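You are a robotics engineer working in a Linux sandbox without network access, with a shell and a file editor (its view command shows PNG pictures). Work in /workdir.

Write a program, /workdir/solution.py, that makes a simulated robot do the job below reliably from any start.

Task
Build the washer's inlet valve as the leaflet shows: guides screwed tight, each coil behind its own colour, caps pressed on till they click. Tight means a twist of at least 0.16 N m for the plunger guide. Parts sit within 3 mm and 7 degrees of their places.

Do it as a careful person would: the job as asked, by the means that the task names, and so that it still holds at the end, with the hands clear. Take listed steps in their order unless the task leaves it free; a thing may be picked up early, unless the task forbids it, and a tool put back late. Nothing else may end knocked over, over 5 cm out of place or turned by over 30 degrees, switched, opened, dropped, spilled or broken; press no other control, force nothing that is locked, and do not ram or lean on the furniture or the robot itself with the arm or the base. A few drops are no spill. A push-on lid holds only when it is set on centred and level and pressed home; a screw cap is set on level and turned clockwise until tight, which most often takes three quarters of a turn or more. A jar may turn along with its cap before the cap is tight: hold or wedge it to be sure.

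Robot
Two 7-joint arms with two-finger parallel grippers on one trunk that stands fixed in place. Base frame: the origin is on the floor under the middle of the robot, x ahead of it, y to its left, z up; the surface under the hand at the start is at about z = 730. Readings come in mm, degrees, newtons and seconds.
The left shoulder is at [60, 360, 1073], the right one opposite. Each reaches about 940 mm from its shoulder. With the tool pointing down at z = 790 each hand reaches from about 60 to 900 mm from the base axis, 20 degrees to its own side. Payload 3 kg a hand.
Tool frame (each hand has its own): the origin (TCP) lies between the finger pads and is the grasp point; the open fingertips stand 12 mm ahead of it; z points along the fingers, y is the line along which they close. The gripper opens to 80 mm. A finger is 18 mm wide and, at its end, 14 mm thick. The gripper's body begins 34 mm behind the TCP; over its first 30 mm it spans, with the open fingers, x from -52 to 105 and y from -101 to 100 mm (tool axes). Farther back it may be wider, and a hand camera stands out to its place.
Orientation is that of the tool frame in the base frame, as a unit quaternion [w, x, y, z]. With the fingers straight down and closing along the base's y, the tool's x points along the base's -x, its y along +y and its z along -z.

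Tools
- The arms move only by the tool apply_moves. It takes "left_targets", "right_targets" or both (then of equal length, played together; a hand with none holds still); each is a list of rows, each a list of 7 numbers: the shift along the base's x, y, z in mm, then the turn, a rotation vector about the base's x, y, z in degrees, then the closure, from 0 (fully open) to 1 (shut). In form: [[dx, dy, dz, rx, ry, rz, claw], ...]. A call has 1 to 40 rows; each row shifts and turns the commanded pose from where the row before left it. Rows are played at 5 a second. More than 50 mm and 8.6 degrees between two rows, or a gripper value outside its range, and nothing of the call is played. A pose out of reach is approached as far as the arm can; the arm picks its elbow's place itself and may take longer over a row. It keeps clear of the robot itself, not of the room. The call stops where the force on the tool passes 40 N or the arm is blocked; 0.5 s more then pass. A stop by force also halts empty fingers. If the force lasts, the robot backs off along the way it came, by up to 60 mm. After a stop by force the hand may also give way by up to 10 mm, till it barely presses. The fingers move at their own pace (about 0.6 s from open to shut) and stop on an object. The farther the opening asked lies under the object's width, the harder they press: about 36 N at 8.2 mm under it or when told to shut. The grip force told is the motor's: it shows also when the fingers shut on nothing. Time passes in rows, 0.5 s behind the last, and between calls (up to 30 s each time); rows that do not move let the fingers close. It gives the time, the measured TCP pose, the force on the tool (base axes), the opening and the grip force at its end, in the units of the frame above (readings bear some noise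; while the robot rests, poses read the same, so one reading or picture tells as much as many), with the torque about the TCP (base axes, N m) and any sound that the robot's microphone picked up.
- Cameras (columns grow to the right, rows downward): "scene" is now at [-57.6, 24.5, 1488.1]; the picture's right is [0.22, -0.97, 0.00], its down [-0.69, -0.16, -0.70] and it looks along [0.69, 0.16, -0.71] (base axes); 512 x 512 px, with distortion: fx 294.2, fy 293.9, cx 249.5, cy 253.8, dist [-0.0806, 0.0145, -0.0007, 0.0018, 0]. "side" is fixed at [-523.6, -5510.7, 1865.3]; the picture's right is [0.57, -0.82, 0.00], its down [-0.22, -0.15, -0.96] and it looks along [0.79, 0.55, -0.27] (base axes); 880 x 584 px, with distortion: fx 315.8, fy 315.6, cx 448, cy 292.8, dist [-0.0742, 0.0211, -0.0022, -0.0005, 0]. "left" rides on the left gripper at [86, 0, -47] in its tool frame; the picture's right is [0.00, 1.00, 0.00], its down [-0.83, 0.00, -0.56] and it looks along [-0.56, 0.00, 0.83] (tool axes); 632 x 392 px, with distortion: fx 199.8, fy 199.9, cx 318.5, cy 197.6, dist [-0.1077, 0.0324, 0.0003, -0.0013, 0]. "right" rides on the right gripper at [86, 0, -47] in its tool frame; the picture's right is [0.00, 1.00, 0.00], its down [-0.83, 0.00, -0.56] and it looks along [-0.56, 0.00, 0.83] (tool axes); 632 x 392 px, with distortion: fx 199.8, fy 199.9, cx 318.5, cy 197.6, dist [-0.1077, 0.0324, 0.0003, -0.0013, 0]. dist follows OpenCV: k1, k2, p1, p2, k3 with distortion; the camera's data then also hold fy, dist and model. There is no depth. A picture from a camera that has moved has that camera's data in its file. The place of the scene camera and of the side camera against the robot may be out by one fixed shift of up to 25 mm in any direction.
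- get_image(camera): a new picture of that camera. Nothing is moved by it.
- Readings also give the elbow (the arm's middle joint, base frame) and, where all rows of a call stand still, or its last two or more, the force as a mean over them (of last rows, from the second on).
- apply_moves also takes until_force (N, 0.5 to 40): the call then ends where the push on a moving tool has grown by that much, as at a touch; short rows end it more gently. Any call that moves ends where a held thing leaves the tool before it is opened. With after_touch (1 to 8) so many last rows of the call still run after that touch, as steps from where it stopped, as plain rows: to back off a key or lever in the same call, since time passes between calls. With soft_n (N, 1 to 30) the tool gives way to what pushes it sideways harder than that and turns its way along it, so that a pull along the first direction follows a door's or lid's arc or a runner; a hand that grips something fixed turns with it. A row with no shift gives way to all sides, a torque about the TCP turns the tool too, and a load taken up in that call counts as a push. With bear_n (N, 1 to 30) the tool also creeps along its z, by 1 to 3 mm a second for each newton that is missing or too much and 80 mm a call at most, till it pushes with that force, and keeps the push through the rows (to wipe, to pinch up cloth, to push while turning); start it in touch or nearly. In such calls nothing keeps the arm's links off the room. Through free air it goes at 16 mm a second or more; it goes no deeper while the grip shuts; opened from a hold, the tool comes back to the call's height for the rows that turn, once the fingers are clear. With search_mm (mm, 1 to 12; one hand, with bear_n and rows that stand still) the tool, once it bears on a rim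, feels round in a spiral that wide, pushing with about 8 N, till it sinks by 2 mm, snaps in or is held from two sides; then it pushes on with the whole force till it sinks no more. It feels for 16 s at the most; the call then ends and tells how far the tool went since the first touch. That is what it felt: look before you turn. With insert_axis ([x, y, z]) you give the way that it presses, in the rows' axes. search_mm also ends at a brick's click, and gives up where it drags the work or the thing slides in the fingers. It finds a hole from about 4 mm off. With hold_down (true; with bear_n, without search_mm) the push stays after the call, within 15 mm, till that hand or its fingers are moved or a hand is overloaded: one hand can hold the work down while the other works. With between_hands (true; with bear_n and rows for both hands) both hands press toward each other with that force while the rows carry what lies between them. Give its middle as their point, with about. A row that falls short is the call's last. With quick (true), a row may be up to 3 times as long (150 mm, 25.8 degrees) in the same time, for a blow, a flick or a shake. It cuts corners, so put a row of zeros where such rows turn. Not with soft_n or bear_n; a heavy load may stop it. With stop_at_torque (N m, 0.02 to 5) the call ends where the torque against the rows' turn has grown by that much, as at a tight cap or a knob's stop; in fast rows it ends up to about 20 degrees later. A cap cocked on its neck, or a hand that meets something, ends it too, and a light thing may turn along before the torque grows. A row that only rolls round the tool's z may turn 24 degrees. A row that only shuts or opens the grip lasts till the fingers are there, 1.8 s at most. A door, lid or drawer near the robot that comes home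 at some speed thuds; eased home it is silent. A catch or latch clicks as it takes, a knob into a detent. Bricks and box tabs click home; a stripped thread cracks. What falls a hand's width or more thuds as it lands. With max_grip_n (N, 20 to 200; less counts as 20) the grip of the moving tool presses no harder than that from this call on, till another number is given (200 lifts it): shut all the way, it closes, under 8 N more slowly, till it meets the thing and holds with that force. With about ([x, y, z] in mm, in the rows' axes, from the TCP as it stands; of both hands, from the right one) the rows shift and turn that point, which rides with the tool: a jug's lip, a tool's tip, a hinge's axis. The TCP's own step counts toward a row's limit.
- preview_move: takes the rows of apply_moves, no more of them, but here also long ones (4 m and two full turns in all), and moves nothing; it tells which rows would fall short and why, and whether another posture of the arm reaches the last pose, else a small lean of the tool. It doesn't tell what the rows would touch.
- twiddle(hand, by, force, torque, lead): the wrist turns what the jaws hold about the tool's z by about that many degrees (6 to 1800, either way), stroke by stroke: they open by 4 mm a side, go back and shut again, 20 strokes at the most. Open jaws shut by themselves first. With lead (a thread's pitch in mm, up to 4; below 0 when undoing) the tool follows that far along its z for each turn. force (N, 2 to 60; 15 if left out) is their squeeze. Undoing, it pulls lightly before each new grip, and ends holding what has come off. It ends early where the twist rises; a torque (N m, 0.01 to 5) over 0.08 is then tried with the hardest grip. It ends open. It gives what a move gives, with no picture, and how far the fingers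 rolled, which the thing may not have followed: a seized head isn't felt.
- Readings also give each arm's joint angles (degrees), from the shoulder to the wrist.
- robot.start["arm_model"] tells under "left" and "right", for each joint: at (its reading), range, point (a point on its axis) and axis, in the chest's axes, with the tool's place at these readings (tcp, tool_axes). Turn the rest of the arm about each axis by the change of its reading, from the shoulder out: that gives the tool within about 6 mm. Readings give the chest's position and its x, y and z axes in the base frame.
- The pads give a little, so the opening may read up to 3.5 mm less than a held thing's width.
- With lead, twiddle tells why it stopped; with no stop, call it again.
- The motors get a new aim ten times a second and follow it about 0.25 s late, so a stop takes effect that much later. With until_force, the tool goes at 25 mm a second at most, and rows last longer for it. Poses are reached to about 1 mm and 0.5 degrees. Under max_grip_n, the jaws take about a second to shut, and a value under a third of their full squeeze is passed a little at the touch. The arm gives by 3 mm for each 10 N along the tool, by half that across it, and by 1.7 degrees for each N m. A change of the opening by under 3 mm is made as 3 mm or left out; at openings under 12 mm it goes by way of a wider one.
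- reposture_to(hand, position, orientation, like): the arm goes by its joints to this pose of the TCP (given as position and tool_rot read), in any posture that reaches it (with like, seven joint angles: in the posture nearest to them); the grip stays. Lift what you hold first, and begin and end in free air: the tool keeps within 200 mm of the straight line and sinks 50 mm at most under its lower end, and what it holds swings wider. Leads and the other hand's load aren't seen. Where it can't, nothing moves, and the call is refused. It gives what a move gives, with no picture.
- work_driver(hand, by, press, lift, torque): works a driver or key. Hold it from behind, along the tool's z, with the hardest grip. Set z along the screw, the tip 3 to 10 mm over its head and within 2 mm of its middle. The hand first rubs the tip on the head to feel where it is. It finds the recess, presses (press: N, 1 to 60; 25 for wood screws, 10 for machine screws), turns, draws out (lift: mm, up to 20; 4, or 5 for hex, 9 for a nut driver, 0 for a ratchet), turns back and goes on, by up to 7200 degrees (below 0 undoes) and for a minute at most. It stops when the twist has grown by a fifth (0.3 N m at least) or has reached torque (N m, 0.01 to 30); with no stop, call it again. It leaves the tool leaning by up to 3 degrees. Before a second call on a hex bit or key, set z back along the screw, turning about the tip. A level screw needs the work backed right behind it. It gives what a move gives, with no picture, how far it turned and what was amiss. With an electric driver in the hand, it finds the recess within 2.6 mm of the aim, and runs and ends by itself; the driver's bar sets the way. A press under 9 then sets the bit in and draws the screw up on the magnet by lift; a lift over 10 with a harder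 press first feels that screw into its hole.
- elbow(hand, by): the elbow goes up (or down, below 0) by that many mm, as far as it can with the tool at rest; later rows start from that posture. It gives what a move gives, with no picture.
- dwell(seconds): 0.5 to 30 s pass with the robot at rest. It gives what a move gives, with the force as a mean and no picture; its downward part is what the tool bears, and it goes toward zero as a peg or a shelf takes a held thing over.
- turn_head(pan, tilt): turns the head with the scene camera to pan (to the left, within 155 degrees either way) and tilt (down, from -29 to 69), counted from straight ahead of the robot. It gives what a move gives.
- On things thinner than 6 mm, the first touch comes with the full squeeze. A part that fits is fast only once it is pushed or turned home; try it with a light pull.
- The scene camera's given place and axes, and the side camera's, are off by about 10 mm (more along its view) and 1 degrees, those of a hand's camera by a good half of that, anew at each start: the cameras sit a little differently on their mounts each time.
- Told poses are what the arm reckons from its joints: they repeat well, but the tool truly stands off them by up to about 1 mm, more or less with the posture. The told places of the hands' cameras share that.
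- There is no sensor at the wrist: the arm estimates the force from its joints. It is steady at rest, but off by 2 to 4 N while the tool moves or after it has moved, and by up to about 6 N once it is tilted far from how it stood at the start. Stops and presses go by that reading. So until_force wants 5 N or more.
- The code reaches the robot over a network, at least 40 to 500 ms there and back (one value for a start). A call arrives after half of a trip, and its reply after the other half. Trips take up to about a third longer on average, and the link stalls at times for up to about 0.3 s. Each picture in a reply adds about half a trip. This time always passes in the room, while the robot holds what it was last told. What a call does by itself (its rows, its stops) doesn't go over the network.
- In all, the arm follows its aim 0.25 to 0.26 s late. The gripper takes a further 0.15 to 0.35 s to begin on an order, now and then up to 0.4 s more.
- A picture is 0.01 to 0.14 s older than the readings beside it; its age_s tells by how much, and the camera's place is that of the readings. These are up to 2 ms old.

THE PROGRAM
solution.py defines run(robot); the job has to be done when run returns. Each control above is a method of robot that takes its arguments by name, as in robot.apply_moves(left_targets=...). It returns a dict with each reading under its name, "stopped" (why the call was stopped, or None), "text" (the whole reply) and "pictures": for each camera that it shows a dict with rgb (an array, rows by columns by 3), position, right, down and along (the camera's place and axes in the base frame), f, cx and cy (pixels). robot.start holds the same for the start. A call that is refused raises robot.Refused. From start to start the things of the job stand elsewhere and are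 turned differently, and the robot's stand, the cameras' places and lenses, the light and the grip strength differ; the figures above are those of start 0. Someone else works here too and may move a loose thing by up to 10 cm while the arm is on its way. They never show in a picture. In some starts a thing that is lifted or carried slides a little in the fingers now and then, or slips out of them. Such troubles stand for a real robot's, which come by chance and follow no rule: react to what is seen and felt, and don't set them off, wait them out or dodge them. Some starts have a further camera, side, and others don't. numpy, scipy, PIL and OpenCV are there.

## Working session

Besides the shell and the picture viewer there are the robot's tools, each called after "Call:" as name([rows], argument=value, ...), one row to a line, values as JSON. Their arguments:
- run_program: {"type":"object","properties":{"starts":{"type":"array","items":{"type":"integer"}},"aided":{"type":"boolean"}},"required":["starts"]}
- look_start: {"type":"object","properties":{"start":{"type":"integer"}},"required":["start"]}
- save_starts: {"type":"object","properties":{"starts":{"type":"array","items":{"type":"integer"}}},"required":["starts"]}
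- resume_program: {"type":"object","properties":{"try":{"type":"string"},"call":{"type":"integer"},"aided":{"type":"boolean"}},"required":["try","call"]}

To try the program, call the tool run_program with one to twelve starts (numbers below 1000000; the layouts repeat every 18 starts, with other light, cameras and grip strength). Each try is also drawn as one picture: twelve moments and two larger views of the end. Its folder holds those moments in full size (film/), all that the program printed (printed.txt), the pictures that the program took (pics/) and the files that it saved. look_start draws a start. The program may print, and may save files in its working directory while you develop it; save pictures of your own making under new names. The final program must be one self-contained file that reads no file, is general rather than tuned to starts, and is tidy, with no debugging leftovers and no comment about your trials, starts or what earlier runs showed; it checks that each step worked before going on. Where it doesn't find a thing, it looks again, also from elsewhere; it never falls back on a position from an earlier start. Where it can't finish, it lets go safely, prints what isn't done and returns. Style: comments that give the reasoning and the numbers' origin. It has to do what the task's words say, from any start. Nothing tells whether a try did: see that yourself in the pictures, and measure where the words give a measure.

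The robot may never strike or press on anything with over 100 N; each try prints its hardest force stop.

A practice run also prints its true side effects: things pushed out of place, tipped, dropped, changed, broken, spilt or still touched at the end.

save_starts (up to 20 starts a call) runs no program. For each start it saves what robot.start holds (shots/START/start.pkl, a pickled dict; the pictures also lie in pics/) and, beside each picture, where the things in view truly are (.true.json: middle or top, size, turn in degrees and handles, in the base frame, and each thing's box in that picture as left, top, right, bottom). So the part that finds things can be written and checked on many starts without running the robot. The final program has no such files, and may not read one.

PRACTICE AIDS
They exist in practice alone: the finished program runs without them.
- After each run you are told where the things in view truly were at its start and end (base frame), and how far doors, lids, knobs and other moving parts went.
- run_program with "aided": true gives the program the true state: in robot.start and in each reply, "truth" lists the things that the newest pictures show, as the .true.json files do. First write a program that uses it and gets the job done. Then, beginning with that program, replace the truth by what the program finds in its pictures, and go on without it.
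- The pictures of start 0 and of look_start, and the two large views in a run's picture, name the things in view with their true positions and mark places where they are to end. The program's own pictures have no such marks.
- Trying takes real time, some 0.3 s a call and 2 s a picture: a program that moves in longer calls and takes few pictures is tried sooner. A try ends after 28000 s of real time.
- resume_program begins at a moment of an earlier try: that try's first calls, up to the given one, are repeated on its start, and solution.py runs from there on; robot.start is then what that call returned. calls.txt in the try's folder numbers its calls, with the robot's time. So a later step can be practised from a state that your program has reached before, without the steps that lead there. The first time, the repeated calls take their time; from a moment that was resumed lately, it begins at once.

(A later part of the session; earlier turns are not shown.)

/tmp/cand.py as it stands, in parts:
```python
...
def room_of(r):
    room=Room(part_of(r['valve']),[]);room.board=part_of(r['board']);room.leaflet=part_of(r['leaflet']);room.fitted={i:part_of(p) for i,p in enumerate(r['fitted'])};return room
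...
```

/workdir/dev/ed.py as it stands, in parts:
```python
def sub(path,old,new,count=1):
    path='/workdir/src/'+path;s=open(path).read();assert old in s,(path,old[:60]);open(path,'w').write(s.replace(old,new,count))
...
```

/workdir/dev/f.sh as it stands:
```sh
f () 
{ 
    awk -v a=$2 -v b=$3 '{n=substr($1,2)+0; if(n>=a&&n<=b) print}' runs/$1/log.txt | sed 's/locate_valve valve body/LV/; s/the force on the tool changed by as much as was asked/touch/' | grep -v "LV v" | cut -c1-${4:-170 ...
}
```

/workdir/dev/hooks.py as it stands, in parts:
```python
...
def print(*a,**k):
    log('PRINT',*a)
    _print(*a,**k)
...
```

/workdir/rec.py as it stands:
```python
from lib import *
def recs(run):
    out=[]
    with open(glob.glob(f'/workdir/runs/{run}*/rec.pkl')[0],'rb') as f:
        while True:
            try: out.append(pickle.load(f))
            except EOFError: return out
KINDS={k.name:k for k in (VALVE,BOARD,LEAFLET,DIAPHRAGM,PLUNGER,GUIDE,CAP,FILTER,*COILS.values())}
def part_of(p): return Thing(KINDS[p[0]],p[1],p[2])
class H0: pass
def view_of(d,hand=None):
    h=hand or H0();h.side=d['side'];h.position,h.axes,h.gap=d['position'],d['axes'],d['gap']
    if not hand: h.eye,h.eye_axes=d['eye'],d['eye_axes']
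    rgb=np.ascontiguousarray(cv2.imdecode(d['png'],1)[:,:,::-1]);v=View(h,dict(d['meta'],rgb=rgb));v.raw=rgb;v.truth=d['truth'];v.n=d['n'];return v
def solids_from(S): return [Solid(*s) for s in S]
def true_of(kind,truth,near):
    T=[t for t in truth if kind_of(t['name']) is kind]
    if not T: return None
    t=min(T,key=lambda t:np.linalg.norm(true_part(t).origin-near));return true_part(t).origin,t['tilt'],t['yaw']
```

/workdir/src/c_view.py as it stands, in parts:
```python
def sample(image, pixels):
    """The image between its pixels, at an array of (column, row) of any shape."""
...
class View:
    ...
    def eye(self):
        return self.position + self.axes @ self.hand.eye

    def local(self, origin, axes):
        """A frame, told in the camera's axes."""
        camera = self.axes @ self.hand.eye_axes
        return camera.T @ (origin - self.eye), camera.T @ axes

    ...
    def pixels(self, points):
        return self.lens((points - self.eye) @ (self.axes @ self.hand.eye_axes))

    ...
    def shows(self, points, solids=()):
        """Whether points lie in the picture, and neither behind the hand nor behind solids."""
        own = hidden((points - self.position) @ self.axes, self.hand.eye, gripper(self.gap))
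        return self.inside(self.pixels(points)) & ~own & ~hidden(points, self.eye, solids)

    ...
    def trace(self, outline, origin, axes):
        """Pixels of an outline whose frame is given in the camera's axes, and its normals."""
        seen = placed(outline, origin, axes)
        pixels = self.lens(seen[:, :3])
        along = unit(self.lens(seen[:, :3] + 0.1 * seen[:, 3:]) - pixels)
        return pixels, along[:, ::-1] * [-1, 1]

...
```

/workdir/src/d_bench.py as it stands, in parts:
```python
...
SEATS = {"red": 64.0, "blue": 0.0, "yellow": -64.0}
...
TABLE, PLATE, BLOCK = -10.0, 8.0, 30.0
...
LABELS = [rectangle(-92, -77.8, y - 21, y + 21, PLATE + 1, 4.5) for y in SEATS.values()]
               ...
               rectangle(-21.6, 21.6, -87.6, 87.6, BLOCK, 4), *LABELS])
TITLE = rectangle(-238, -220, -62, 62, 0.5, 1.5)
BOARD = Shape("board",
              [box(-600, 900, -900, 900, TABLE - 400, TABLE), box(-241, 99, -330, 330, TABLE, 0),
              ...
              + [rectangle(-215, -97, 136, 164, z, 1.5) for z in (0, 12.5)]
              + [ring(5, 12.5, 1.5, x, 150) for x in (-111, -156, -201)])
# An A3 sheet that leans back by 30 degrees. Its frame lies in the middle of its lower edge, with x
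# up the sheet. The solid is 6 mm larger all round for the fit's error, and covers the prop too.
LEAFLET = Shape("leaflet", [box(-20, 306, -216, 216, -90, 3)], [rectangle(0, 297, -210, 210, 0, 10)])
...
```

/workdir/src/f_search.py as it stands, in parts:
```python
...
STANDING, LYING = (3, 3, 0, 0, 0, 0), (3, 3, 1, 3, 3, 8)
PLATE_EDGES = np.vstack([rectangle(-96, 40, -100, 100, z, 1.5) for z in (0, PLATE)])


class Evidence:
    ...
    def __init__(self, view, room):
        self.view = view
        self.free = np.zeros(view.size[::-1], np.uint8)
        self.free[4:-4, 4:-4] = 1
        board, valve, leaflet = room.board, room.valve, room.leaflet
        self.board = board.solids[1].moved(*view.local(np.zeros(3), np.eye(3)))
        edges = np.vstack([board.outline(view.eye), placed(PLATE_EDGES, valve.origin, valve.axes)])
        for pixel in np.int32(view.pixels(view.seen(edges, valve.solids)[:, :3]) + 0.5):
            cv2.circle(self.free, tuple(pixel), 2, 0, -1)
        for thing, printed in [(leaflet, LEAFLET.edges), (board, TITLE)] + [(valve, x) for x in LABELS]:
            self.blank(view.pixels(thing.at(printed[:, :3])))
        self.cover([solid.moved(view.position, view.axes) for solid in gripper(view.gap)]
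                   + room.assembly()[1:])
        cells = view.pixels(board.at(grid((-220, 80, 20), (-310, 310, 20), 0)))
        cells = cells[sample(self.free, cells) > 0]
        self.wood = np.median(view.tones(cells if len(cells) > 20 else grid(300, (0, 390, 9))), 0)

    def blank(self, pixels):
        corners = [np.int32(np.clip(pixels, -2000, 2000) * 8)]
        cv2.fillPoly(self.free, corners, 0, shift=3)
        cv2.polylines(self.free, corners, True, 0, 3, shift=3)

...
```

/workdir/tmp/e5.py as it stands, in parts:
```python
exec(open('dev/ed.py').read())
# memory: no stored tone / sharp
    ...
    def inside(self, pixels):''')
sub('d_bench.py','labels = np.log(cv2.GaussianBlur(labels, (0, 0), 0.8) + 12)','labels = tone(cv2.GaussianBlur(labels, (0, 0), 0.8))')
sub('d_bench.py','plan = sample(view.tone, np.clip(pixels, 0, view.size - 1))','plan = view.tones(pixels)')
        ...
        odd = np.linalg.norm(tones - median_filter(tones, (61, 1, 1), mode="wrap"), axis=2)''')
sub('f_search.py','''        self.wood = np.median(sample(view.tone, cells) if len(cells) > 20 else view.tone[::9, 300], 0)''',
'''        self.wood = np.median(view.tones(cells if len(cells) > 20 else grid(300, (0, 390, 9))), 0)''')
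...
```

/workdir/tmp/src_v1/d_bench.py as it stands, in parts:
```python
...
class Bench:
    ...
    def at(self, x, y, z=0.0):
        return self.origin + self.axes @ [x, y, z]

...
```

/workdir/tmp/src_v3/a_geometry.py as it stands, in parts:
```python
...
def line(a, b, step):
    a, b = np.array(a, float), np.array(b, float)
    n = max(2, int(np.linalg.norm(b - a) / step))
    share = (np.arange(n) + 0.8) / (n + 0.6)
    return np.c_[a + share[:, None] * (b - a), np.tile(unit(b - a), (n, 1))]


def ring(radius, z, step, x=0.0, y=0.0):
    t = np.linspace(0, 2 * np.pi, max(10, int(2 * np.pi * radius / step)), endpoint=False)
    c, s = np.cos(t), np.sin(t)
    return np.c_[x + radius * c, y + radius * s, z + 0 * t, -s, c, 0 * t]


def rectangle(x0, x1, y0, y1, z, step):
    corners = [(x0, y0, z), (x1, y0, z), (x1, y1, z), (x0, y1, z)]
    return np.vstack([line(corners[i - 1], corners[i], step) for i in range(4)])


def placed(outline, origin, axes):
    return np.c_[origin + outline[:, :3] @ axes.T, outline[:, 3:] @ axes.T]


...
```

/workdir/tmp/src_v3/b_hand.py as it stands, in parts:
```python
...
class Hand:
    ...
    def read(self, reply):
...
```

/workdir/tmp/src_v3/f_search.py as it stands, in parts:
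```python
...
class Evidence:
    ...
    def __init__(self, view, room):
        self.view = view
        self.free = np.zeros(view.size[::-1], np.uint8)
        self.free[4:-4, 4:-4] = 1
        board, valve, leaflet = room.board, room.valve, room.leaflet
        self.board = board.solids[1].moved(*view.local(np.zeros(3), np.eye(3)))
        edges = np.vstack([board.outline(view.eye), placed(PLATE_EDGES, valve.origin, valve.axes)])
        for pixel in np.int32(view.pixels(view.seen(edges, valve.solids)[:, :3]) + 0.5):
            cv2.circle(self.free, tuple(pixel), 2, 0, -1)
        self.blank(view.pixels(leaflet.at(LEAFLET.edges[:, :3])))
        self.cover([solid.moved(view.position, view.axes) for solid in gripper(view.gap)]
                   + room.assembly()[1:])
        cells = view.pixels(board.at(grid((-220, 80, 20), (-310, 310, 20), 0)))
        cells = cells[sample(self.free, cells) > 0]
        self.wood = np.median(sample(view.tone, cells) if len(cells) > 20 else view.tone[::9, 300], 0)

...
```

View /workdir/tmp/a.png

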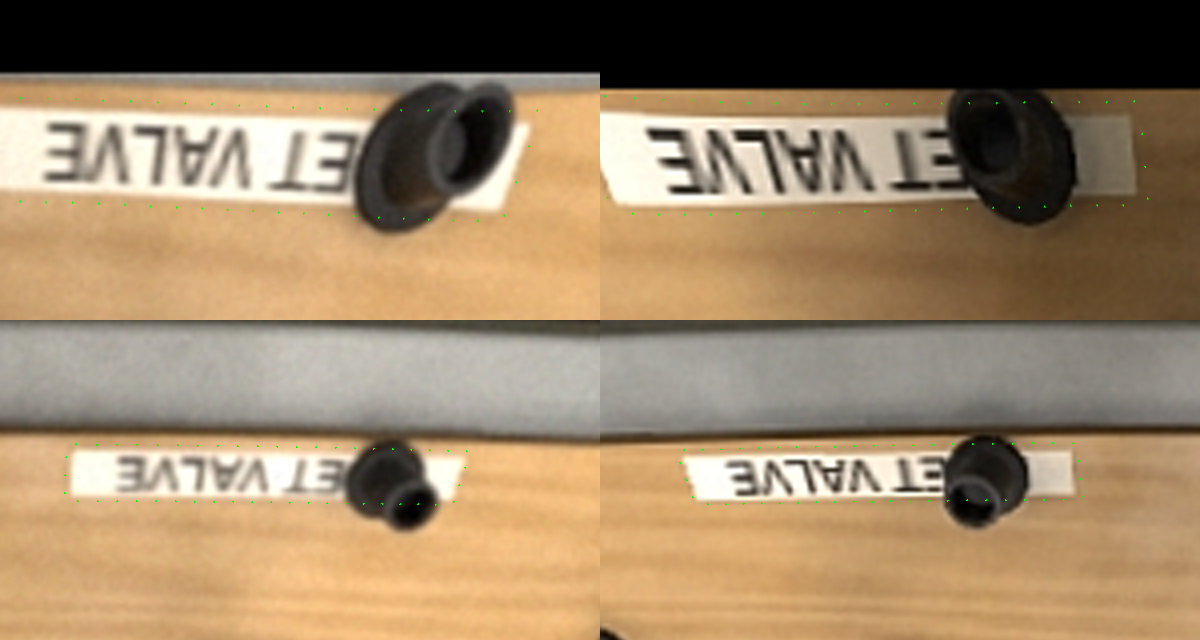

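```bash
cd /workdir && export PYTHONPATH=$PYTHONPATH:tmp && cat > tmp/v4.py <<'EOF'
from rec import *
from cand import room_of
for run in ('023_start59','023_start61','023_start65','023_start56','023_start57'):
    r=[r for r in recs(run) if r['what']=='search'][0]
    room=room_of(r);V=[view_of(d) for d in r['views']];B=room.board
    out=[]
    for nm,mk,rng in (('x0',lambda t:line((t,-50,.3),(t,50,.3),2),np.arange(-239.5,-233,.25)),('x1',lambda t:line((t,-50,.3),(t,50,.3),2),np.arange(-222.5,-217,.25)),('y0',lambda t:line((-235,t,.3),(-221,t,.3),1),np.arange(-65,-55,.25)),('y1',lambda t:line((-235,t,.3),(-221,t,.3),1),np.arange(55,65,.25))):
        sc=[]
        for t in rng:
            o=placed(mk(t),B.origin,B.axes);s=0
            for v in V:
                if np.linalg.norm(v.eye-o[0,:3])<300 and v.shows(o[:,:3]).all():
                    px,n=v.trace(o,*v.local(np.zeros(3),np.eye(3)));s+=np.abs(sample(v.rgb,px+.7*n)-sample(v.rgb,px-.7*n))[:,2].mean()
            sc.append(s)
        out.append((nm,rng[np.argmax(sc)]))
    print(run,out)
EOF
python3 tmp/v4.py
```

```text
023_start59 [('x0', np.float64(-236.0)), ('x1', np.float64(-221.5)), ('y0', np.float64(-60.25)), ('y1', np.float64(59.75))]
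023_start61 [('x0', np.float64(-236.25)), ('x1', np.float64(-221.75)), ('y0', np.float64(-60.25)), ('y1', np.float64(60.0))]
023_start65 [('x0', np.float64(-236.25)), ('x1', np.float64(-222.0)), ('y0', np.float64(-60.5)), ('y1', np.float64(64.5))]
023_start56 [('x0', np.float64(-236.0)), ('x1', np.float64(-221.75)), ('y0', np.float64(-60.5)), ('y1', np.float64(60.0))]
023_start57 [('x0', np.float64(-236.25)), ('x1', np.float64(-221.75)), ('y0', np.float64(-60.25)), ('y1', np.float64(60.25))]
```

```bash
cd /workdir && export PYTHONPATH=$PYTHONPATH:tmp && cat > tmp/e6.py <<'EOF'
exec(open('dev/ed.py').read())
sub('d_bench.py','''TITLE = rectangle(-238, -220, -62, 62, 0.5, 1.5)
''','')
sub('d_bench.py','''              + [ring(5, 12.5, 1.5, x, 150) for x in (-111, -156, -201)])''','''              + [ring(5, 12.5, 1.5, x, 150) for x in (-111, -156, -201)]
              + [rectangle(-236.2, -221.8, -60.2, 60.2, 0.3, 1.5)])''')
sub('f_search.py','''PLATE_EDGES = np.vstack([rectangle(-96, 40, -100, 100, z, 1.5) for z in (0, PLATE)])''',
'''PLATE_EDGES = np.vstack([rectangle(-96, 40, -100, 100, z, 1.5) for z in (0, PLATE)]
                        + [rectangle(-92, -78, y - 21, y + 21, PLATE + 1, 1.5) for y in SEATS.values()])''')
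sub('f_search.py','''        for thing, printed in [(leaflet, LEAFLET.edges), (board, TITLE)] + [(valve, x) for x in LABELS]:
            self.blank(view.pixels(thing.at(printed[:, :3])))
''','''        self.blank(view.pixels(leaflet.at(LEAFLET.edges[:, :3])))
''')
EOF
python3 tmp/e6.py && ./mk.sh && (python3 tmp/det2.py 023_start56:155:205:214 023_start55:100 > tmp/o1 2>&1 & python3 tmp/det2.py 023_start57:94:194 023_start59:34 023_start61:34 > tmp/o2 2>&1; wait); cat tmp/o1 tmp/o2
```

```text
1805 solution.py
023_start56 | 155 | v12 21s | plun(-12, 289) t0/0 0.38 | plun(-222, -13) t0/0 0.35
023_start56 | 205 | v12 20s | filt(-186, -358) t89/90 0.42 | plun(-222, -13) t0/0 0.37 | plun(-11, 289) t0/0 0.37
023_start56 | 214 | v16 34s | filt(-186, -358) t89/90 0.41 | plun(-222, -13) t0/0 0.41 | plun(-11, 289) t0/0 0.33
023_start55 | 100 | v12 12s | plun(96, 280) t0/0 0.41 | plun(-237, -56) t0/0 0.40
023_start57 | 94 | v12 11s
023_start57 | 194 | v12 13s | FALSE plunger(48, 154) t88 0.32 | MISS plunger(164, -60) t90
023_start59 | 34 | v16 19s
023_start61 | 34 | v16 19s
```

Call:
run_program(starts=[72,73,74,76,80], aided=true)

```text
start 72: the program ran to its end; ended at 3213 s after 1131 calls; force stops 0; side effects: none; picture: runs/024_start72/film.png
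truly, at the start (base frame, mm): diaphragm middle [579.0, 151.0, 751.0], turned -98.0 degrees; plunger middle [809.0, 179.0, 758.0], turned 85.0 degrees; red coil middle [733.0, -135.0, 753.0], turned -90.0 degrees; diaphragm middle [822.0, 235.0, 751.0], turned -23.0 degrees; plunger middle [618.0, 49.0, 758.0], turned -148.0 degrees; blue coil middle [585.0, -33.0, 753.0], turned -135.0 degrees; diaphragm middle [808.0, 368.0, 751.0], turned -174.0 degrees; plunger middle [667.0, 480.0, 735.0], turned -1.0 degrees; yellow coil middle [738.0, -50.0, 753.0], turned -90.0 degrees; inlet filter middle [507.0, 96.0, 762.0], turned -33.0 degrees; plunger guide middle [749.0, 288.0, 760.0], turned 79.0 degrees; coil cap middle [645.0, -30.0, 746.0], turned -90.0 degrees; plunger guide middle [755.0, 380.0, 771.0], turned -90.0 degrees; coil cap middle [645.0, -92.0, 746.0], turned -90.0 degrees; plunger guide middle [659.0, 399.0, 760.0], turned -178.0 degrees; coil cap middle [645.0, -154.0, 746.0], turned -90.0 degrees
truly, at the end (base frame, mm): red coil middle [742.0, 195.0, 810.0], turned -89.0 degrees; blue coil middle [742.0, 131.0, 810.0], turned -90.0 degrees; yellow coil middle [742.0, 67.0, 810.0], turned -93.0 degrees; inlet filter middle [682.0, 130.0, 786.0], turned -19.0 degrees; plunger guide middle [740.0, 131.0, 801.0], turned -54.0 degrees; coil cap middle [739.0, 195.0, 830.0], turned -75.0 degrees; plunger guide middle [739.0, 195.0, 801.0], turned -89.0 degrees; coil cap middle [740.0, 131.0, 830.0], turned -76.0 degrees; plunger guide middle [740.0, 67.0, 801.0], turned -113.0 degrees; coil cap middle [740.0, 67.0, 830.0], turned -74.0 degrees
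guide at the blue seat: the guide isn't where it was
filter at the inlet: the filter at the inlet isn't in its place
filter at the inlet: no filter is in sight
filter at the inlet: no filter is in sight
filter at the inlet: no filter is in sight
filter at the inlet: no filter is in sight
filter at the inlet: no filter is in sight
Not done: filter at the inlet

start 73: the program ran to its end; ended at 1517 s after 600 calls; force stops 0; side effects: none; picture: runs/024_start73/film.png
truly, at the start (base frame, mm): diaphragm middle [529.0, 283.0, 741.0], turned -36.0 degrees; plunger middle [888.0, 361.0, 758.0], turned 54.0 degrees; red coil middle [783.0, -185.0, 753.0], turned -90.0 degrees; diaphragm middle [749.0, 333.0, 751.0], turned -96.0 degrees; plunger middle [722.0, 233.0, 758.0], turned -109.0 degrees; blue coil middle [633.0, -109.0, 753.0], turned -142.0 degrees; diaphragm middle [861.0, 268.0, 751.0], turned 82.0 degrees; plunger middle [554.0, 24.0, 758.0], turned 173.0 degrees; yellow coil middle [788.0, -100.0, 753.0], turned -90.0 degrees; inlet filter middle [578.0, 80.0, 762.0], turned 133.0 degrees; plunger guide middle [790.0, 250.0, 771.0], turned -90.0 degrees; coil cap middle [712.0, -94.0, 746.0], turned 76.0 degrees; plunger guide middle [805.0, 330.0, 771.0], turned -90.0 degrees; coil cap middle [695.0, -142.0, 746.0], turned -90.0 degrees; plunger guide middle [690.0, 365.0, 771.0], turned -90.0 degrees; coil cap middle [712.0, -184.0, 746.0], turned 76.0 degrees
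truly, at the end (base frame, mm): diaphragm middle [791.0, 16.0, 781.0], turned -36.0 degrees; plunger middle [791.0, 16.0, 799.0], turned 55.0 degrees; red coil middle [794.0, 143.0, 810.0], turned -90.0 degrees; diaphragm middle [791.0, 79.0, 781.0], turned -80.0 degrees; plunger middle [791.0, 143.0, 799.0], turned -117.0 degrees; blue coil middle [794.0, 79.0, 810.0], turned -90.0 degrees; diaphragm middle [791.0, 143.0, 781.0], turned 66.0 degrees; plunger middle [791.0, 80.0, 799.0], turned 177.0 degrees; yellow coil middle [793.0, 16.0, 810.0], turned -90.0 degrees; inlet filter middle [734.0, 79.0, 776.0], turned 148.0 degrees; plunger guide middle [791.0, 144.0, 801.0], turned -91.0 degrees; coil cap middle [791.0, 144.0, 830.0], turned 87.0 degrees; plunger guide middle [791.0, 80.0, 801.0], turned -105.0 degrees; coil cap middle [791.0, 80.0, 830.0], turned -75.0 degrees; plunger guide middle [791.0, 16.0, 801.0], turned -105.0 degrees; coil cap middle [791.0, 16.0, 830.0], turned 76.0 degrees
plunger at the blue seat: the left hand was stopped on its way
red coil at the red seat: the red coil isn't where it was
The valve is built.

start 74: the program ran to its end; ended at 1446 s after 644 calls; force stops 0; side effects: none; picture: runs/024_start74/film.png
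truly, at the start (base frame, mm): diaphragm middle [628.0, 441.0, 741.0], turned 6.0 degrees; plunger middle [689.0, 389.0, 758.0], turned 10.0 degrees; red coil middle [633.0, -185.0, 753.0], turned -90.0 degrees; diaphragm middle [712.0, 238.0, 751.0], turned 140.0 degrees; plunger middle [418.0, 67.0, 758.0], turned -161.0 degrees; blue coil middle [464.0, -75.0, 753.0], turned 28.0 degrees; diaphragm middle [488.0, 358.0, 751.0], turned -55.0 degrees; plunger middle [629.0, 370.0, 758.0], turned -65.0 degrees; yellow coil middle [638.0, -100.0, 753.0], turned -90.0 degrees; inlet filter middle [454.0, -279.0, 740.0], turned -179.0 degrees; plunger guide middle [658.0, 234.0, 760.0], turned -7.0 degrees; coil cap middle [558.0, -77.0, 746.0], turned -149.0 degrees; plunger guide middle [655.0, 330.0, 771.0], turned -90.0 degrees; coil cap middle [545.0, -142.0, 746.0], turned -90.0 degrees; plunger guide middle [540.0, 365.0, 771.0], turned -90.0 degrees; coil cap middle [545.0, -204.0, 746.0], turned -90.0 degrees
truly, at the end (base frame, mm): red coil middle [642.0, 144.0, 810.0], turned -89.0 degrees; blue coil middle [643.0, 81.0, 810.0], turned -89.0 degrees; yellow coil middle [643.0, 16.0, 810.0], turned -90.0 degrees; inlet filter middle [582.0, 81.0, 776.0], turned 93.0 degrees; plunger guide middle [640.0, 17.0, 801.0], turned -101.0 degrees; coil cap middle [640.0, 145.0, 830.0], turned -149.0 degrees; plunger guide middle [640.0, 145.0, 801.0], turned -99.0 degrees; coil cap middle [640.0, 81.0, 830.0], turned -90.0 degrees; plunger guide middle [640.0, 81.0, 801.0], turned -105.0 degrees; coil cap middle [640.0, 17.0, 830.0], turned -75.0 degrees
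guide at the yellow seat: the guide isn't where it was
guide at the yellow seat: the guide isn't where it was
The valve is built.

start 76: the program ran to its end; ended at 1650 s after 673 calls; force stops 0; side effects: none; picture: runs/024_start76/film.png
truly, at the start (base frame, mm): diaphragm middle [511.0, 257.0, 751.0], turned 100.0 degrees; plunger middle [523.0, -11.0, 758.0], turned -147.0 degrees; red coil middle [732.0, -235.0, 753.0], turned -90.0 degrees; diaphragm middle [726.0, 370.0, 746.0], turned -127.0 degrees; plunger middle [797.0, 169.0, 758.0], turned 175.0 degrees; blue coil middle [562.0, -140.0, 753.0], turned -90.0 degrees; diaphragm middle [569.0, 102.0, 751.0], turned 5.0 degrees; plunger middle [625.0, 354.0, 758.0], turned 109.0 degrees; yellow coil middle [737.0, -150.0, 753.0], turned -90.0 degrees; inlet filter middle [523.0, -324.0, 740.0], turned 0.0 degrees; plunger guide middle [743.0, 208.0, 760.0], turned -153.0 degrees; coil cap middle [645.0, -130.0, 746.0], turned -90.0 degrees; plunger guide middle [755.0, 280.0, 771.0], turned -90.0 degrees; coil cap middle [642.0, -211.0, 746.0], turned -176.0 degrees; plunger guide middle [640.0, 315.0, 771.0], turned -90.0 degrees; coil cap middle [645.0, -254.0, 746.0], turned -90.0 degrees
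truly, at the end (base frame, mm): red coil middle [741.0, 93.0, 810.0], turned -90.0 degrees; blue coil middle [742.0, 29.0, 810.0], turned -90.0 degrees; yellow coil middle [742.0, -36.0, 810.0], turned -90.0 degrees; inlet filter middle [682.0, 29.0, 776.0], turned 11.0 degrees; plunger guide middle [740.0, -35.0, 801.0], turned -4.0 degrees; coil cap middle [739.0, 93.0, 830.0], turned -76.0 degrees; plunger guide middle [739.0, 93.0, 801.0], turned -105.0 degrees; coil cap middle [740.0, 29.0, 830.0], turned 169.0 degrees; plunger guide middle [740.0, 29.0, 801.0], turned -105.0 degrees; coil cap middle [740.0, -35.0, 830.0], turned -90.0 degrees
guide at the yellow seat: the guide isn't where it was
red coil at the red seat: the red coil at the red seat didn't go in
The valve is built.

start 80: the program ran to its end; ended at 1568 s after 696 calls; force stops 0; side effects: none; picture: runs/024_start80/film.png
truly, at the start (base frame, mm): diaphragm middle [585.0, 332.0, 741.0], turned -63.0 degrees; plunger middle [453.0, 329.0, 735.0], turned 3.0 degrees; red coil middle [618.0, -283.0, 753.0], turned -84.0 degrees; diaphragm middle [723.0, 190.0, 751.0], turned 61.0 degrees; plunger middle [739.0, 149.0, 758.0], turned 74.0 degrees; blue coil middle [443.0, -207.0, 753.0], turned -29.0 degrees; diaphragm middle [461.0, -25.0, 751.0], turned -162.0 degrees; plunger middle [703.0, 131.0, 758.0], turned -96.0 degrees; yellow coil middle [637.0, -200.0, 753.0], turned -90.0 degrees; inlet filter middle [413.0, -53.0, 762.0], turned 60.0 degrees; plunger guide middle [641.0, 175.0, 760.0], turned 17.0 degrees; coil cap middle [541.0, -191.0, 746.0], turned 13.0 degrees; plunger guide middle [655.0, 230.0, 771.0], turned -90.0 degrees; coil cap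 middle [545.0, -242.0, 746.0], turned -90.0 degrees; plunger guide middle [540.0, 265.0, 771.0], turned -90.0 degrees; coil cap middle [545.0, -304.0, 746.0], turned -90.0 degrees
truly, at the end (base frame, mm): plunger middle [638.0, -18.0, 799.0], turned 26.0 degrees; red coil middle [640.0, 46.0, 810.0], turned -90.0 degrees; diaphragm middle [638.0, 47.0, 781.0], turned 62.0 degrees; plunger middle [638.0, 46.0, 799.0], turned 73.0 degrees; blue coil middle [641.0, -17.0, 810.0], turned -90.0 degrees; diaphragm middle [638.0, -18.0, 781.0], turned -162.0 degrees; plunger middle [639.0, -82.0, 799.0], turned -109.0 degrees; yellow coil middle [641.0, -81.0, 810.0], turned -90.0 degrees; inlet filter middle [581.0, -18.0, 776.0], turned 30.0 degrees; plunger guide middle [639.0, -82.0, 801.0], turned -85.0 degrees; coil cap middle [638.0, 46.0, 830.0], turned 12.0 degrees; plunger guide middle [638.0, 46.0, 801.0], turned -90.0 degrees; coil cap middle [638.0, -18.0, 830.0], turned -75.0 degrees; plunger guide middle [638.0, -18.0, 801.0], turned -106.0 degrees; coil cap middle [639.0, -82.0, 830.0], turned -75.0 degrees
plunger at the red seat: the left hand was stopped on its way
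guide at the yellow seat: the left hand was stopped on its way
guide at the yellow seat: the guide isn't where it was
The valve is built.
```

```bash
cd /workdir && python3 dev/sum.py 024 | cut -c1-420
```

```text
== 024_start72 [1131 3212s] end
  [34 16/0/16] 131:plun:touch773 
205 guide at the blue seat: the guide isn't where it was
   213 gauge NONE guide at the blue seat; 217 gauge NONE guide at the blue seat; R [243 9/7/12] 278:guid:touch830 347:guid:touch830 546:filt:touch819 547:filt:touch814 548:filt:touch812 553 gauge NONE filter at the inlet; 557 gauge NONE filter at the inlet; 
557 filter at the inlet: the filter at the inlet isn't in its place
   565 gauge NONE filter at the inlet; 569 gauge NONE filter at the inlet; [594 0/15/12] 594 MISS inlet filter [-58.2  -0.1  45.9] tilt 1; [632 0/15/30] 632 MISS inlet filter [-58.2  -0.1  45.9] tilt 1; [670 0/15/48] 670 MISS inlet filter [-58.2  -0.1  45.9] tilt 1; 
670 filter at the inlet: no filter is in sight
   679 gauge NONE filter at the inlet; 683 gauge NONE filter at the inlet; [708 0/15/12] 708 MISS inlet filter [-57.9  -0.3  45.8] tilt 1; [746 0/15/30] 746 MISS inlet filter [-57.9  -0.3  45.8] tilt 1; [784 0/15/48] 784 MISS inlet filter [-57.9  -0.3  45.8] tilt 1; 
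784 filter at the inlet: no filter is in sight
   793 gauge NONE filter at the inlet; 797 gauge NONE filter at the inlet; R [823 0/15/12] 823 MISS inlet filter [-58.   -0.2  46.1] tilt 1; [861 0/15/30] 861 MISS inlet filter [-58.   -0.2  46.1] tilt 1; [899 0/15/48] 899 MISS inlet filter [-58.   -0.2  46.1] tilt 1; 
899 filter at the inlet: no filter is in sight
   908 gauge NONE filter at the inlet; 912 gauge NONE filter at the inlet; [937 0/15/12] 937 MISS inlet filter [-58.1  -0.2  45.8] tilt 1; [975 0/15/30] 975 MISS inlet filter [-58.1  -0.2  45.8] tilt 1; [1013 0/15/48] 1013 MISS inlet filter [-58.1  -0.2  45.8] tilt 1; 
1013 filter at the inlet: no filter is in sight
   1022 gauge NONE filter at the inlet; 1026 gauge NONE filter at the inlet; R [1052 0/15/12] 1052 MISS inlet filter [-58.2  -0.4  45.8] tilt 1; [1090 0/15/30] 1090 MISS inlet filter [-58.2  -0.4  45.8] tilt 1; [1128 0/15/48] 1128 MISS inlet filter [-58.2  -0.4  45.8] tilt 1; 
1128 filter at the inlet: no filter is in sight
1131 Not done: filter at the inlet
  
== 024_start73 [600 1516s] end
  [34 16/0/16] 
109 plun l apply {} z 838.6 gap 0.0 F [-1.0, -0.5, 0.1] STOP  9 the held thing left the tool 
109 plunger at the blue seat: the left hand was stopped on its way
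   117 gauge NONE plunger at the blue seat; 121 gauge NONE plunger at the blue seat; [146 12/4/12] 295:guid:touch829 
356 plan red coil [  -9.9 -265.5   13. ] 3s None 
376 red coil at the red seat: the red coil isn't where it was
   385 gauge NONE red coil at the red seat; 389 gauge NONE red coil at the red seat; [414 7/9/12] R 
588 filt l apply {'until_force': 15} z 810.2 gap 0.0 F [-0.6, 0.2, -1.7] STOP  22 the force on the tool changed by as much as was asked 
600 The valve is built.
  
== 024_start74 [644 1446s] end
  [34 16/0/16] 
71 plan diaphragm [-13.4 361.4   1.6] 1s None 83:diap:touch758 84:diap:touch758 102:diap:touch764 103:diap:touch764 182:guid:touch831 233:guid:touch830 
275 guide at the yellow seat: the guide isn't where it was
   283 gauge NONE guide at the yellow seat; 287 gauge NONE guide at the yellow seat; [312 8/8/12] 329:guid:touch792 330:guid:touch792 
338 guide at the yellow seat: the guide isn't where it was
   346 gauge NONE guide at the yellow seat; 350 gauge NONE guide at the yellow seat; R [376 8/8/12] 390:guid:touch830 448:red:touch818 449:red:touch818 477:blue:touch820 R R 614:filt:touch812 619 gauge NONE filter at the inlet; 
628 filt l apply {'until_force': 15} z 811.7 gap 0.0 F [1.7, -0.8, 1.5] STOP  19 the force on the tool changed by as much as was asked 
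   637 gauge NONE guide at the yellow seat; 
644 The valve is built.
  
== 024_start76 [673 1650s] end
  [34 16/0/16] 83:diap:touch759 84:diap:touch759 214:guid:touch830 
256 guide at the yellow seat: the guide isn't where it was
   264 gauge NONE guide at the yellow seat; 268 gauge NONE guide at the yellow seat; [293 8/8/12] 
298 plan guide [ 10.5 142.2  18. ] 1s None 
316 plan guide [-173.3   69.8   18.4] 2s None 328:guid:touch763 347:guid:touch790 348:guid:touch790 421:red:touch842 422:red:touch842 423:red:SEARCH 
424 red coil at the red seat: the red coil at the red seat didn't go in
   438 gauge NONE red coil at the red seat; 443 gauge NONE red coil at the red seat; [468 7/9/12] R 561:cap:touch838 649:filt:touch812 650:filt:touch811 651:filt:touch809 652:filt:touch808 653:filt:SEARCH 
661 filt r apply {'until_force': 15} z 810.6 gap 0.0 F [2.2, -0.5, 1.4] STOP  21 the force on the tool changed by as much as was asked 
673 The valve is built.
  
== 024_start80 [696 1568s] end
  [34 16/0/16] 
93 plun l apply {} z 838.0 gap 0.0 F [-0.4, 1.1, -1.7] STOP  3 the held thing left the tool 
93 plunger at the red seat: the left hand was stopped on its way
   101 gauge NONE plunger at the red seat; 105 gauge NONE plunger at the red seat; [130 13/3/12] 
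151 plan plunger [-186.9  349.1   -5.1] 1s None 163:plun:touch753 182:plun:touch768 183:plun:touch768 282:guid:touch829 
334 guid l apply {} z 827.0 gap 0.0 F [-2.2, 2.7, -2.2] STOP  5 the held thing left the tool 
334 guide at the yellow seat: the left hand was stopped on its way
   342 gauge NONE guide at the yellow seat; R 348 gauge NONE guide at the yellow seat; [374 8/8/12] 
379 plan guide [ 44.7 234.8  19.1] 0s None 391:guid:touch763 410:guid:touch796 411:guid:touch795 
419 guide at the yellow seat: the guide isn't where it was
   427 gauge NONE guide at the yellow seat; 432 gauge NONE guide at the yellow seat; [458 8/8/12] 472:guid:touch829 R R R 
684 filt r apply {'until_force': 15} z 810.0 gap 0.0 F [0.6, -0.7, 0.8] STOP  18 the force on the tool changed by as much as was asked 
696 The valve is built.
  
```

```bash
cd /workdir && . dev/f.sh; f 024_start72 535 558 230; echo; f 024_start76 412 425 230; echo; f 024_start76 640 664 230; echo; f 024_start74 606 640 200; grep -E "^(54[4-9]|55[0-3]) " runs/024_start72/moves.txt | cut -c1-170
```

```text
[535 1475s] plan filter [-233.9  -33.9   22. ] 1s left [-30.   0.] -> [-15.   0.] lv 19 c 15.0 skew 0 play 14
[539 1488s]   take filter v2 sc 0.63 moved [ 0.2 -0.1 -0.1] 0.0 err [0.4 0.  0.2] tilt 0/0 head -90/-34
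[544 1499s]   check_hold_true_[_0.7_-0.2_-0.1] filter v1 sc 0.53 moved [0.  0.  1.2] 0.0 err [ 0.7 -0.   1.1] tilt 0/0 head -75/-19
[546 1505s]    l apply {'until_force': 6} z 819.5 gap 11.9 F [0.7, 0.1, -2.9] M [0.06, 0.16, 0.07] STOP  10 touch 
[547 1508s]    l apply {'until_force': 6} z 814.3 gap 11.9 F [2.7, 0.1, -3.1] M [-0.18, 0.08, 0.03] STOP  8 touch 
[548 1510s]    l apply {'until_force': 6} z 812.5 gap 11.9 F [1.7, 1.0, -1.8] M [-0.03, 0.15, 0.01] STOP  6 touch 
[553 1519s]   gauge filter v1 sc 0.59 moved [-0.1 -0.3  6.3] 0.6 err [-0.2  0.1  0. ] tilt 1/1 head -90/-19
[553 1519s]   gauge NONE filter at the inlet
[557 1528s]   gauge filter v2 sc 0.63 moved [-0.  -0.2  6.3] 0.3 err [0.  0.2 0.2] tilt 0/1 head -90/-19
[557 1528s]   gauge NONE filter at the inlet
[557 1528s] PRINT filter at the inlet: the filter at the inlet isn't in its place

[414 1037s]   take red coil v2 sc 0.77 moved [0.  0.4 0.7] 0.0 err [-0.4  0.5  0.7] tilt 0/0 head -91/-90
[419 1048s]   check_hold_true_[-0.1_-0.2__0.3] red coil v1 sc 0.78 moved [0. 0. 1.] 0.0 err [-0.1  0.2  1.3] tilt 0/1 head -90/-89
[421 1055s]    r apply {'until_force': 6} z 842.0 gap 35.7 F [1.2, -0.6, 0.5] M [0.11, -0.03, 0.15] STOP  19 touch 
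[422 1057s]    r apply {'until_force': 6} z 842.0 gap 35.7 F [1.2, -0.5, 0.8] M [0.11, -0.04, 0.15] STOP  5 touch 
[423 1061s]    r apply {'bear_n': 8, 'search_mm': 4, 'insert_axis': [0, 0, -1]} z 840.5 gap 35.7 F [-4.0, -1.8, -2.6] M [-0.03, 0.05, -0.13] STOP  5 it sank and bears again, or is held from two sides ['the right tool went since th
[424 1062s] PRINT red coil at the red seat: the red coil at the red seat didn't go in

[642 1574s]   take filter v2 sc 0.70 moved [ 1.3 -0.4 -0.1] 0.0 err [-0.3  0.8 -0.1] tilt 0/0 head -135/11
[647 1585s]   check_hold_true_[_0.2_-0.2_-0.3] filter v1 sc 0.52 moved [0. 0. 1.] 0.0 err [0.1 0.3 0.7] tilt 0/1 head -135/11
[649 1591s]    r apply {'until_force': 6} z 812.7 gap 12.0 F [4.1, 0.7, 2.5] M [-0.03, 0.25, 0.03] STOP  15 touch 
[650 1593s]    r apply {'until_force': 6} z 811.1 gap 12.0 F [3.3, -0.5, 0.9] M [0.05, 0.2, 0.2] STOP  6 touch 
[651 1595s]    r apply {'until_force': 6} z 809.1 gap 12.0 F [2.7, 1.1, -0.1] M [-0.07, 0.03, 0.11] STOP  6 touch 
[652 1597s]    r apply {'until_force': 6} z 808.8 gap 12.0 F [2.3, 1.4, 1.0] M [-0.03, 0.17, 0.19] STOP  6 touch 
[653 1601s]    r apply {'bear_n': 8, 'search_mm': 4, 'insert_axis': [0, 0, -1]} z 794.3 gap 12.0 F [3.2, -0.9, 0.0] M [0.19, 0.23, 0.02] STOP  5 it sank and bears again, or is held from two sides ['the right tool went since the fi
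[657 1605s]   gauge filter v1 sc 0.62 moved [-0.1  0.1 -2.9] 0.5 err [-0.4  0.   0.3] tilt 1/0 head -90/11
[658 1605s] stroke right [80.  0.] [80.  0.] 2s
[661 1618s]    r apply {'until_force': 15} z 810.6 gap 0.0 F [2.2, -0.5, 1.4] M [0.1, 0.23, 0.02] STOP  21 touch 
[664 1621s]   gauge filter v1 sc 0.57 moved [ 0.2 -0.  -2.7] 0.7 err [-0.4 -0.2  0.4] tilt 1/1 head -90/11

[607 1359s]   take filter v2 sc 0.74 moved [-0.   0.1 -0. ] 0.0 err [-0.5 -0.1  0.1] tilt 0/0 head -120/93
[612 1368s]   check_hold_true_[_0.2__0.2_-0._] filter v1 sc 0.58 moved [0. 0. 1.] 0.0 err [ 0.3 -0.1  1. ] tilt 0/0 head -120/93
[614 1374s]    r apply {'until_force': 6} z 812.0 gap 12.2 F [0.2, 0.3, 0.2] M [0.12, 0.25, 0.07] STOP  15 touch 
[619 1381s]   gauge filter v1 sc 0.67 moved [-0.2  0.4  5.8] 0.6 err [-0.   0.2  0.1] tilt 1/0 head -90/93
[619 1381s]   gauge NONE filter at the inlet
[624 1397s]   gauge filter v2 sc 0.56 moved [0.1 0.2 4.4] 0.8 err [ 0.3 -0.9 -1. ] tilt 1/0 head -90/93
[625 1397s] stroke left [-72.   0.] [-72.   0.] 2s
[628 1406s]    l apply {'until_force': 15} z 811.7 gap 0.0 F [1.7, -0.8, 1.5] M [0.07, 0.3, -0.05] STOP  19 touch 
[631 1408s]   gauge filter v1 sc 0.45 moved [ 0.1  0.1 -3.7] 0.6 err [ 0.2 -0.4  0.2] tilt 1/0 head -90/93
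[637 1422s]   gauge filter v3 sc 0.61 moved [ 0.   0.  -3.7] 0.7 err [ 0.2 -0.8 -0.2] tilt 1/0 head -90/93
[637 1422s]   gauge cap v3 sc 0.62 moved [ 0.4 -0.2 -0.2] 2.2 err [ 0.7 -0.9  0.6] tilt 2/0 head -90/-75
[637 1422s]   gauge cap v3 sc 0.58 moved [ 0.1 -0.  -0.1] 1.0 err [ 0.3 -0.7  0.7] tilt 1/0 head -90/-90
[637 1422s]   gauge cap v3 sc 0.74 moved [0.2 0.1 0.2] 1.7 err [ 0.3 -0.6  0.9] tilt 2/0 head -90/-149
[637 1422s]   gauge yellow coil v3 sc 0.63 moved [ 0.4 -0.8  0.9] 1.2 err [ 0.2 -0.5  1.1] tilt 1/0 head -90/-90
[637 1422s]   terminals 0 err [ 0.2 -0.5  1.1] tilt 0/0 head -90/-90
[637 1422s]   gauge blue coil v3 sc 0.62 moved [-0.   0.1  1.4] 1.5 err [-0.3 -0.6  1.7] tilt 1/0 head -90/-89
[637 1422s]   terminals 3 err [-0.3 -0.6  1.7] tilt 0/0 head -87/-89
[637 1422s]   gauge red coil v3 sc 0.69 moved [0.1 0.1 1.1] 1.0 err [0.6 0.5 1.3] tilt 1/0 head -90/-89
[637 1422s]   terminals 2 err [0.6 0.5 1.3] tilt 0/0 head -88/-89
[637 1422s]   gauge guide v3 sc 0.25 moved [ 0.1 -0.1 -0.9] 0.9 err [ 0.5 -0.7  2.3] tilt 1/0 head -90/-101
[637 1422s]   gauge NONE guide at the yellow seat
545 1501.7 l 5 {'until_force': 10} [683.5, 129.9, 827.8] 11.9 [-0.3, -0.1, 0.7] [0.01, -0.09, -0.03] [16.0, 38.6, 4.8, 100.2, -5.2, 41.3, 8.8]
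546 1504.8 l 23 {'until_force': 6} [682.6, 130.3, 819.5] 11.9 [0.7, 0.1, -2.9] [0.06, 0.16, 0.07] [15.5, 39.4, 5.1, 100.4, -4.7, 40.3, 8.2]
547 1507.5 l 16 {'until_force': 6} [683.3, 130.1, 814.3] 11.9 [2.7, 0.1, -3.1] [-0.18, 0.08, 0.03] [15.8, 40.0, 4.8, 100.1, -5.0, 39.9, 8.6]
548 1509.9 l 12 {'until_force': 6} [683.2, 129.8, 812.5] 11.9 [1.7, 1.0, -1.8] [-0.03, 0.15, 0.01] [15.9, 40.2, 4.8, 100.1, -5.1, 39.8, 8.7]
549 1512.9 l 10 {'until_force': 6} [682.8, 129.9, 805.3] 11.9 [1.0, -1.3, 4.5] [-0.06, 0.13, -0.15] [15.6, 41.1, 5.0, 99.8, -4.8, 39.3, 8.2]
550 1514.8 l 4 {'until_force': 12} [682.4, 130.0, 805.1] 11.9 [0.7, -0.4, 4.3] [0.05, 0.18, -0.16] [15.6, 41.1, 5.0, 99.8, -4.8, 39.4, 8.3]
551 1517.3 l 3 {} [682.4, 130.0, 805.1] 26.9 [1.1, -0.9, 0.2] [0.02, 0.17, -0.15] [15.6, 41.1, 5.0, 99.8, -4.8, 39.4, 8.3]
552 1519.0 l 3 {} [681.4, 130.8, 852.1] 26.9 [0.4, 0.1, -0.4] [0.07, 0.0, -0.11] [15.3, 35.8, 5.5, 100.9, -4.3, 43.6, 8.0]
```

```bash
cd /workdir && . dev/f.sh; f 024_start73 350 377 200; echo; f 024_start74 312 339 200; echo; f 024_start80 374 420 200; echo; f 024_start76 293 352 200
```

```text
[356 902s]   inspect red coil v3 sc 0.68 moved [ 0.4 -0.2  0. ] 0.0 err [-0.3 -0.6 -0.8] tilt 0/0 head -90/-90
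[356 902s]   terminals 1 err [-0.3 -0.6 -0.8] tilt 0/0 head -89/-90
[356 902s] plan red coil [  -9.9 -265.5   13. ] 3s None
[358 902s] plan red coil [  -9.9 -265.5   13. ] 0s right [1. 0.] -> [15.  0.] lv 6 c 19.5 skew 0 play 14
[362 916s]   take red coil v2 sc 0.71 moved [-0.1  0.7  1.2] 0.0 err [-0.4  0.   0.4] tilt 0/0 head -89/-90
[376 953s]   inspect red coil v3 sc 0.04 moved [1.1 2.6 0. ] 0.0 err [-18.9 -28.1 -37.8] tilt 0/0 head -75/-23
[376 953s] PRINT red coil at the red seat: the red coil isn't where it was

[312 676s] search 8 fitted 8 views 12 26s valve [639.8  79.7 740.6] 0.27 leaflet [160.8  75.6  -7. ] -4.1
[312 676s]      guide [ 12.6 121.3  21.1] 0.47 tilt 90 err [-0.2 -0.2  1.2] tilt 90/90 head -6/-97
[312 676s]      filter [-186.2 -358.3   -0.6] 0.42 tilt 89 err [ 0.3  0.6 -0.5] tilt 89/90 head -89/-179
[317 718s]   inspect guide v2 sc 0.76 moved [ 0.1 -0.3  0.3] 0.9 err [-0.  -0.5  1.5] tilt 90/90 head -7/-97
[319 718s] plan guide [ 12.7 121.1  21.5] 1s left [-6.9 39. ] -> [-15.  -51.2] lv 18 c 23.5 skew 0 play 14
[323 728s]   take guide v2 sc 0.78 moved [0.5 0.1 0. ] 0.0 err [ 0.4 -0.3  1.6] tilt 90/90 head -7/-97
[329 744s]    l apply {'until_force': 6} z 792.2 gap 16.2 F [3.7, 1.2, -0.4] M [-0.42, 0.18, 0.06] STOP  11 touch 
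[330 745s]    l apply {'until_force': 6} z 792.2 gap 16.2 F [3.9, 0.7, -0.6] M [-0.13, 0.3, -0.13] STOP  3 touch 
[334 748s] plan guide [-165.   65.   31.] 1s left [-29.4   0. ] -> [-30.   0.] lv 23 c 19.0 skew 0 play 14
[338 757s]   take guide v2 sc 0.05 moved [-2.9 -4.6  0.4] 0.0 err [ 13.3 -10.9   0.5] tilt 0/0 head -104/-100
[338 757s] PRINT guide at the yellow seat: the guide isn't where it was

[374 826s] search 8 fitted 8 views 12 17s valve [639.  -17.4 739.5] 0.96 leaflet [150.8  64.   -7. ] -1.9
[374 826s]      guide [ 44.4 234.2  18.2] 0.56 tilt 109 err [-1.   0.5 -0.3] tilt 109/109 head -34/57
[379 860s]   inspect guide v2 sc 0.72 moved [0.3 0.7 0.9] 1.3 err [-0.7  1.2  0.6] tilt 110/109 head -35/57
[379 860s] plan guide [ 44.7 234.8  19.1] 0s None
[381 860s] plan guide [ 44.7 234.8  19.1] 0s left [-34.5  12. ] -> [-105.    -8.2] lv 18 c 18.5 skew 0 play 14
[385 869s]   take guide v2 sc 0.66 moved [ 0.2 -0.2 -0.1] 0.0 err [-0.5  1.   0.5] tilt 110/109 head -35/57
[391 882s]    l apply {'until_force': 6} z 763.0 gap 16.0 F [-0.4, 1.9, -0.7] M [-0.01, -0.02, 0.1] STOP  10 touch 
[398 896s]   inspect guide v2 sc 0.31 moved [ 3.1 -8.1  0.9] 3.1 err [-0.2  2.2  2. ] tilt 90/109 head -108/-7
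[400 896s] plan guide [-11.9 176.9  20.5] 1s left [ 71.9 -30. ] -> [30.  59.9] lv 18 c 20.5 skew 0 play 14
[404 905s]   take guide v2 sc 0.32 moved [ 0.2 -3.6 -1.6] 0.0 err [ 0.  -1.4  0.4] tilt 90/109 head -108/-7
[410 919s]    l apply {'until_force': 6} z 796.0 gap 16.0 F [-4.6, 4.7, -0.7] M [0.17, -0.21, 0.62] STOP  7 touch 
[411 920s]    l apply {'until_force': 6} z 795.9 gap 16.0 F [-3.9, 6.1, -1.2] M [0.03, -0.14, 0.75] STOP  4 touch 
[415 923s] plan guide [-15. 175.  31.] 1s left [-14.7   0. ] -> [-30.   0.] lv 23 c 19.0 skew 0 play 14
[419 934s]   take guide v2 sc 0.16 moved [3.4 4.9 0. ] 0.0 err [-11.9   0.2  -0.4] tilt 0/0 head -210/-87
[419 934s] PRINT guide at the yellow seat: the guide isn't where it was

[293 701s] search 8 fitted 8 views 12 27s valve [740.6  31.1 739.9] 0.23 leaflet [155.8 -65.5  -7. ] 2.4
[293 701s]      guide [ 10.5 142.1  19. ] 0.42 tilt 110 err [-0.6  0.1  0.9] tilt 110/109 head -152/-57
[293 701s]      filter [-217.3 -353.3   -0.7] 0.38 tilt 89 err [ 0.1  1.  -0.7] tilt 89/90 head -90/0
[298 745s]   inspect guide v2 sc 0.57 moved [ 0.   0.1 -0.9] 0.8 err [-0.5  0.2  0. ] tilt 109/109 head -152/-57
[298 745s] plan guide [ 10.5 142.2  18. ] 1s None
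[300 745s] plan guide [ 10.5 142.2  18. ] 1s left [42.6  0. ] -> [-120.    0.] lv 18 c 19.5 skew 15 play 14
[304 755s]   take guide v2 sc 0.64 moved [ 0.1 -0.   0.3] 0.0 err [-0.4  0.2  0.3] tilt 109/109 head -152/-57
[316 786s]   inspect guide v2 sc 0.69 moved [-8.3  4.8 -1.2] 10.5 err [-0.4  0.1  1.4] tilt 109/108 head 48/156
[316 786s] plan guide [-173.3   69.8   18.4] 2s None
[318 786s] plan guide [-173.3   69.8   18.4] 1s left [48.5  9. ] -> [-120.    -9.9] lv 18 c 18.5 skew 0 play 14
[322 798s]   take guide v2 sc 0.64 moved [-0.   0.  -0.4] 0.0 err [-0.5  0.1  1.1] tilt 109/108 head 48/156
[328 815s]    l apply {'until_force': 6} z 763.8 gap 16.1 F [-2.0, -2.0, -1.3] M [0.19, -0.24, -0.06] STOP  11 touch 
[335 831s]   inspect guide v2 sc 0.62 moved [-8.3  3.7  0.8] 10.8 err [-0.4 -0.   1.3] tilt 90/90 head -109/-19
[337 831s] plan guide [-183.3   68.7   20.4] 1s left [-109.1   48. ] -> [-75. -42.] lv 18 c 23.0 skew 0 play 14
[341 841s]   take guide v2 sc 0.53 moved [-0.3 -0.4 -0. ] 0.0 err [-0.7 -0.4  1.3] tilt 90/90 head -109/-19
[347 856s]    l apply {'until_force': 6} z 790.6 gap 16.7 F [-1.4, 0.4, -1.3] M [-0.11, -0.23, 0.02] STOP  12 touch 
[348 858s]    l apply {'until_force': 6} z 790.6 gap 16.7 F [-1.7, 0.4, -1.0] M [-0.06, -0.19, 0.01] STOP  3 touch 
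[352 861s] plan guide [-185.   65.   31.] 1s left [-25.6   0. ] -> [-30.   0.] lv 23 c 19.0 skew 0 play 14
```

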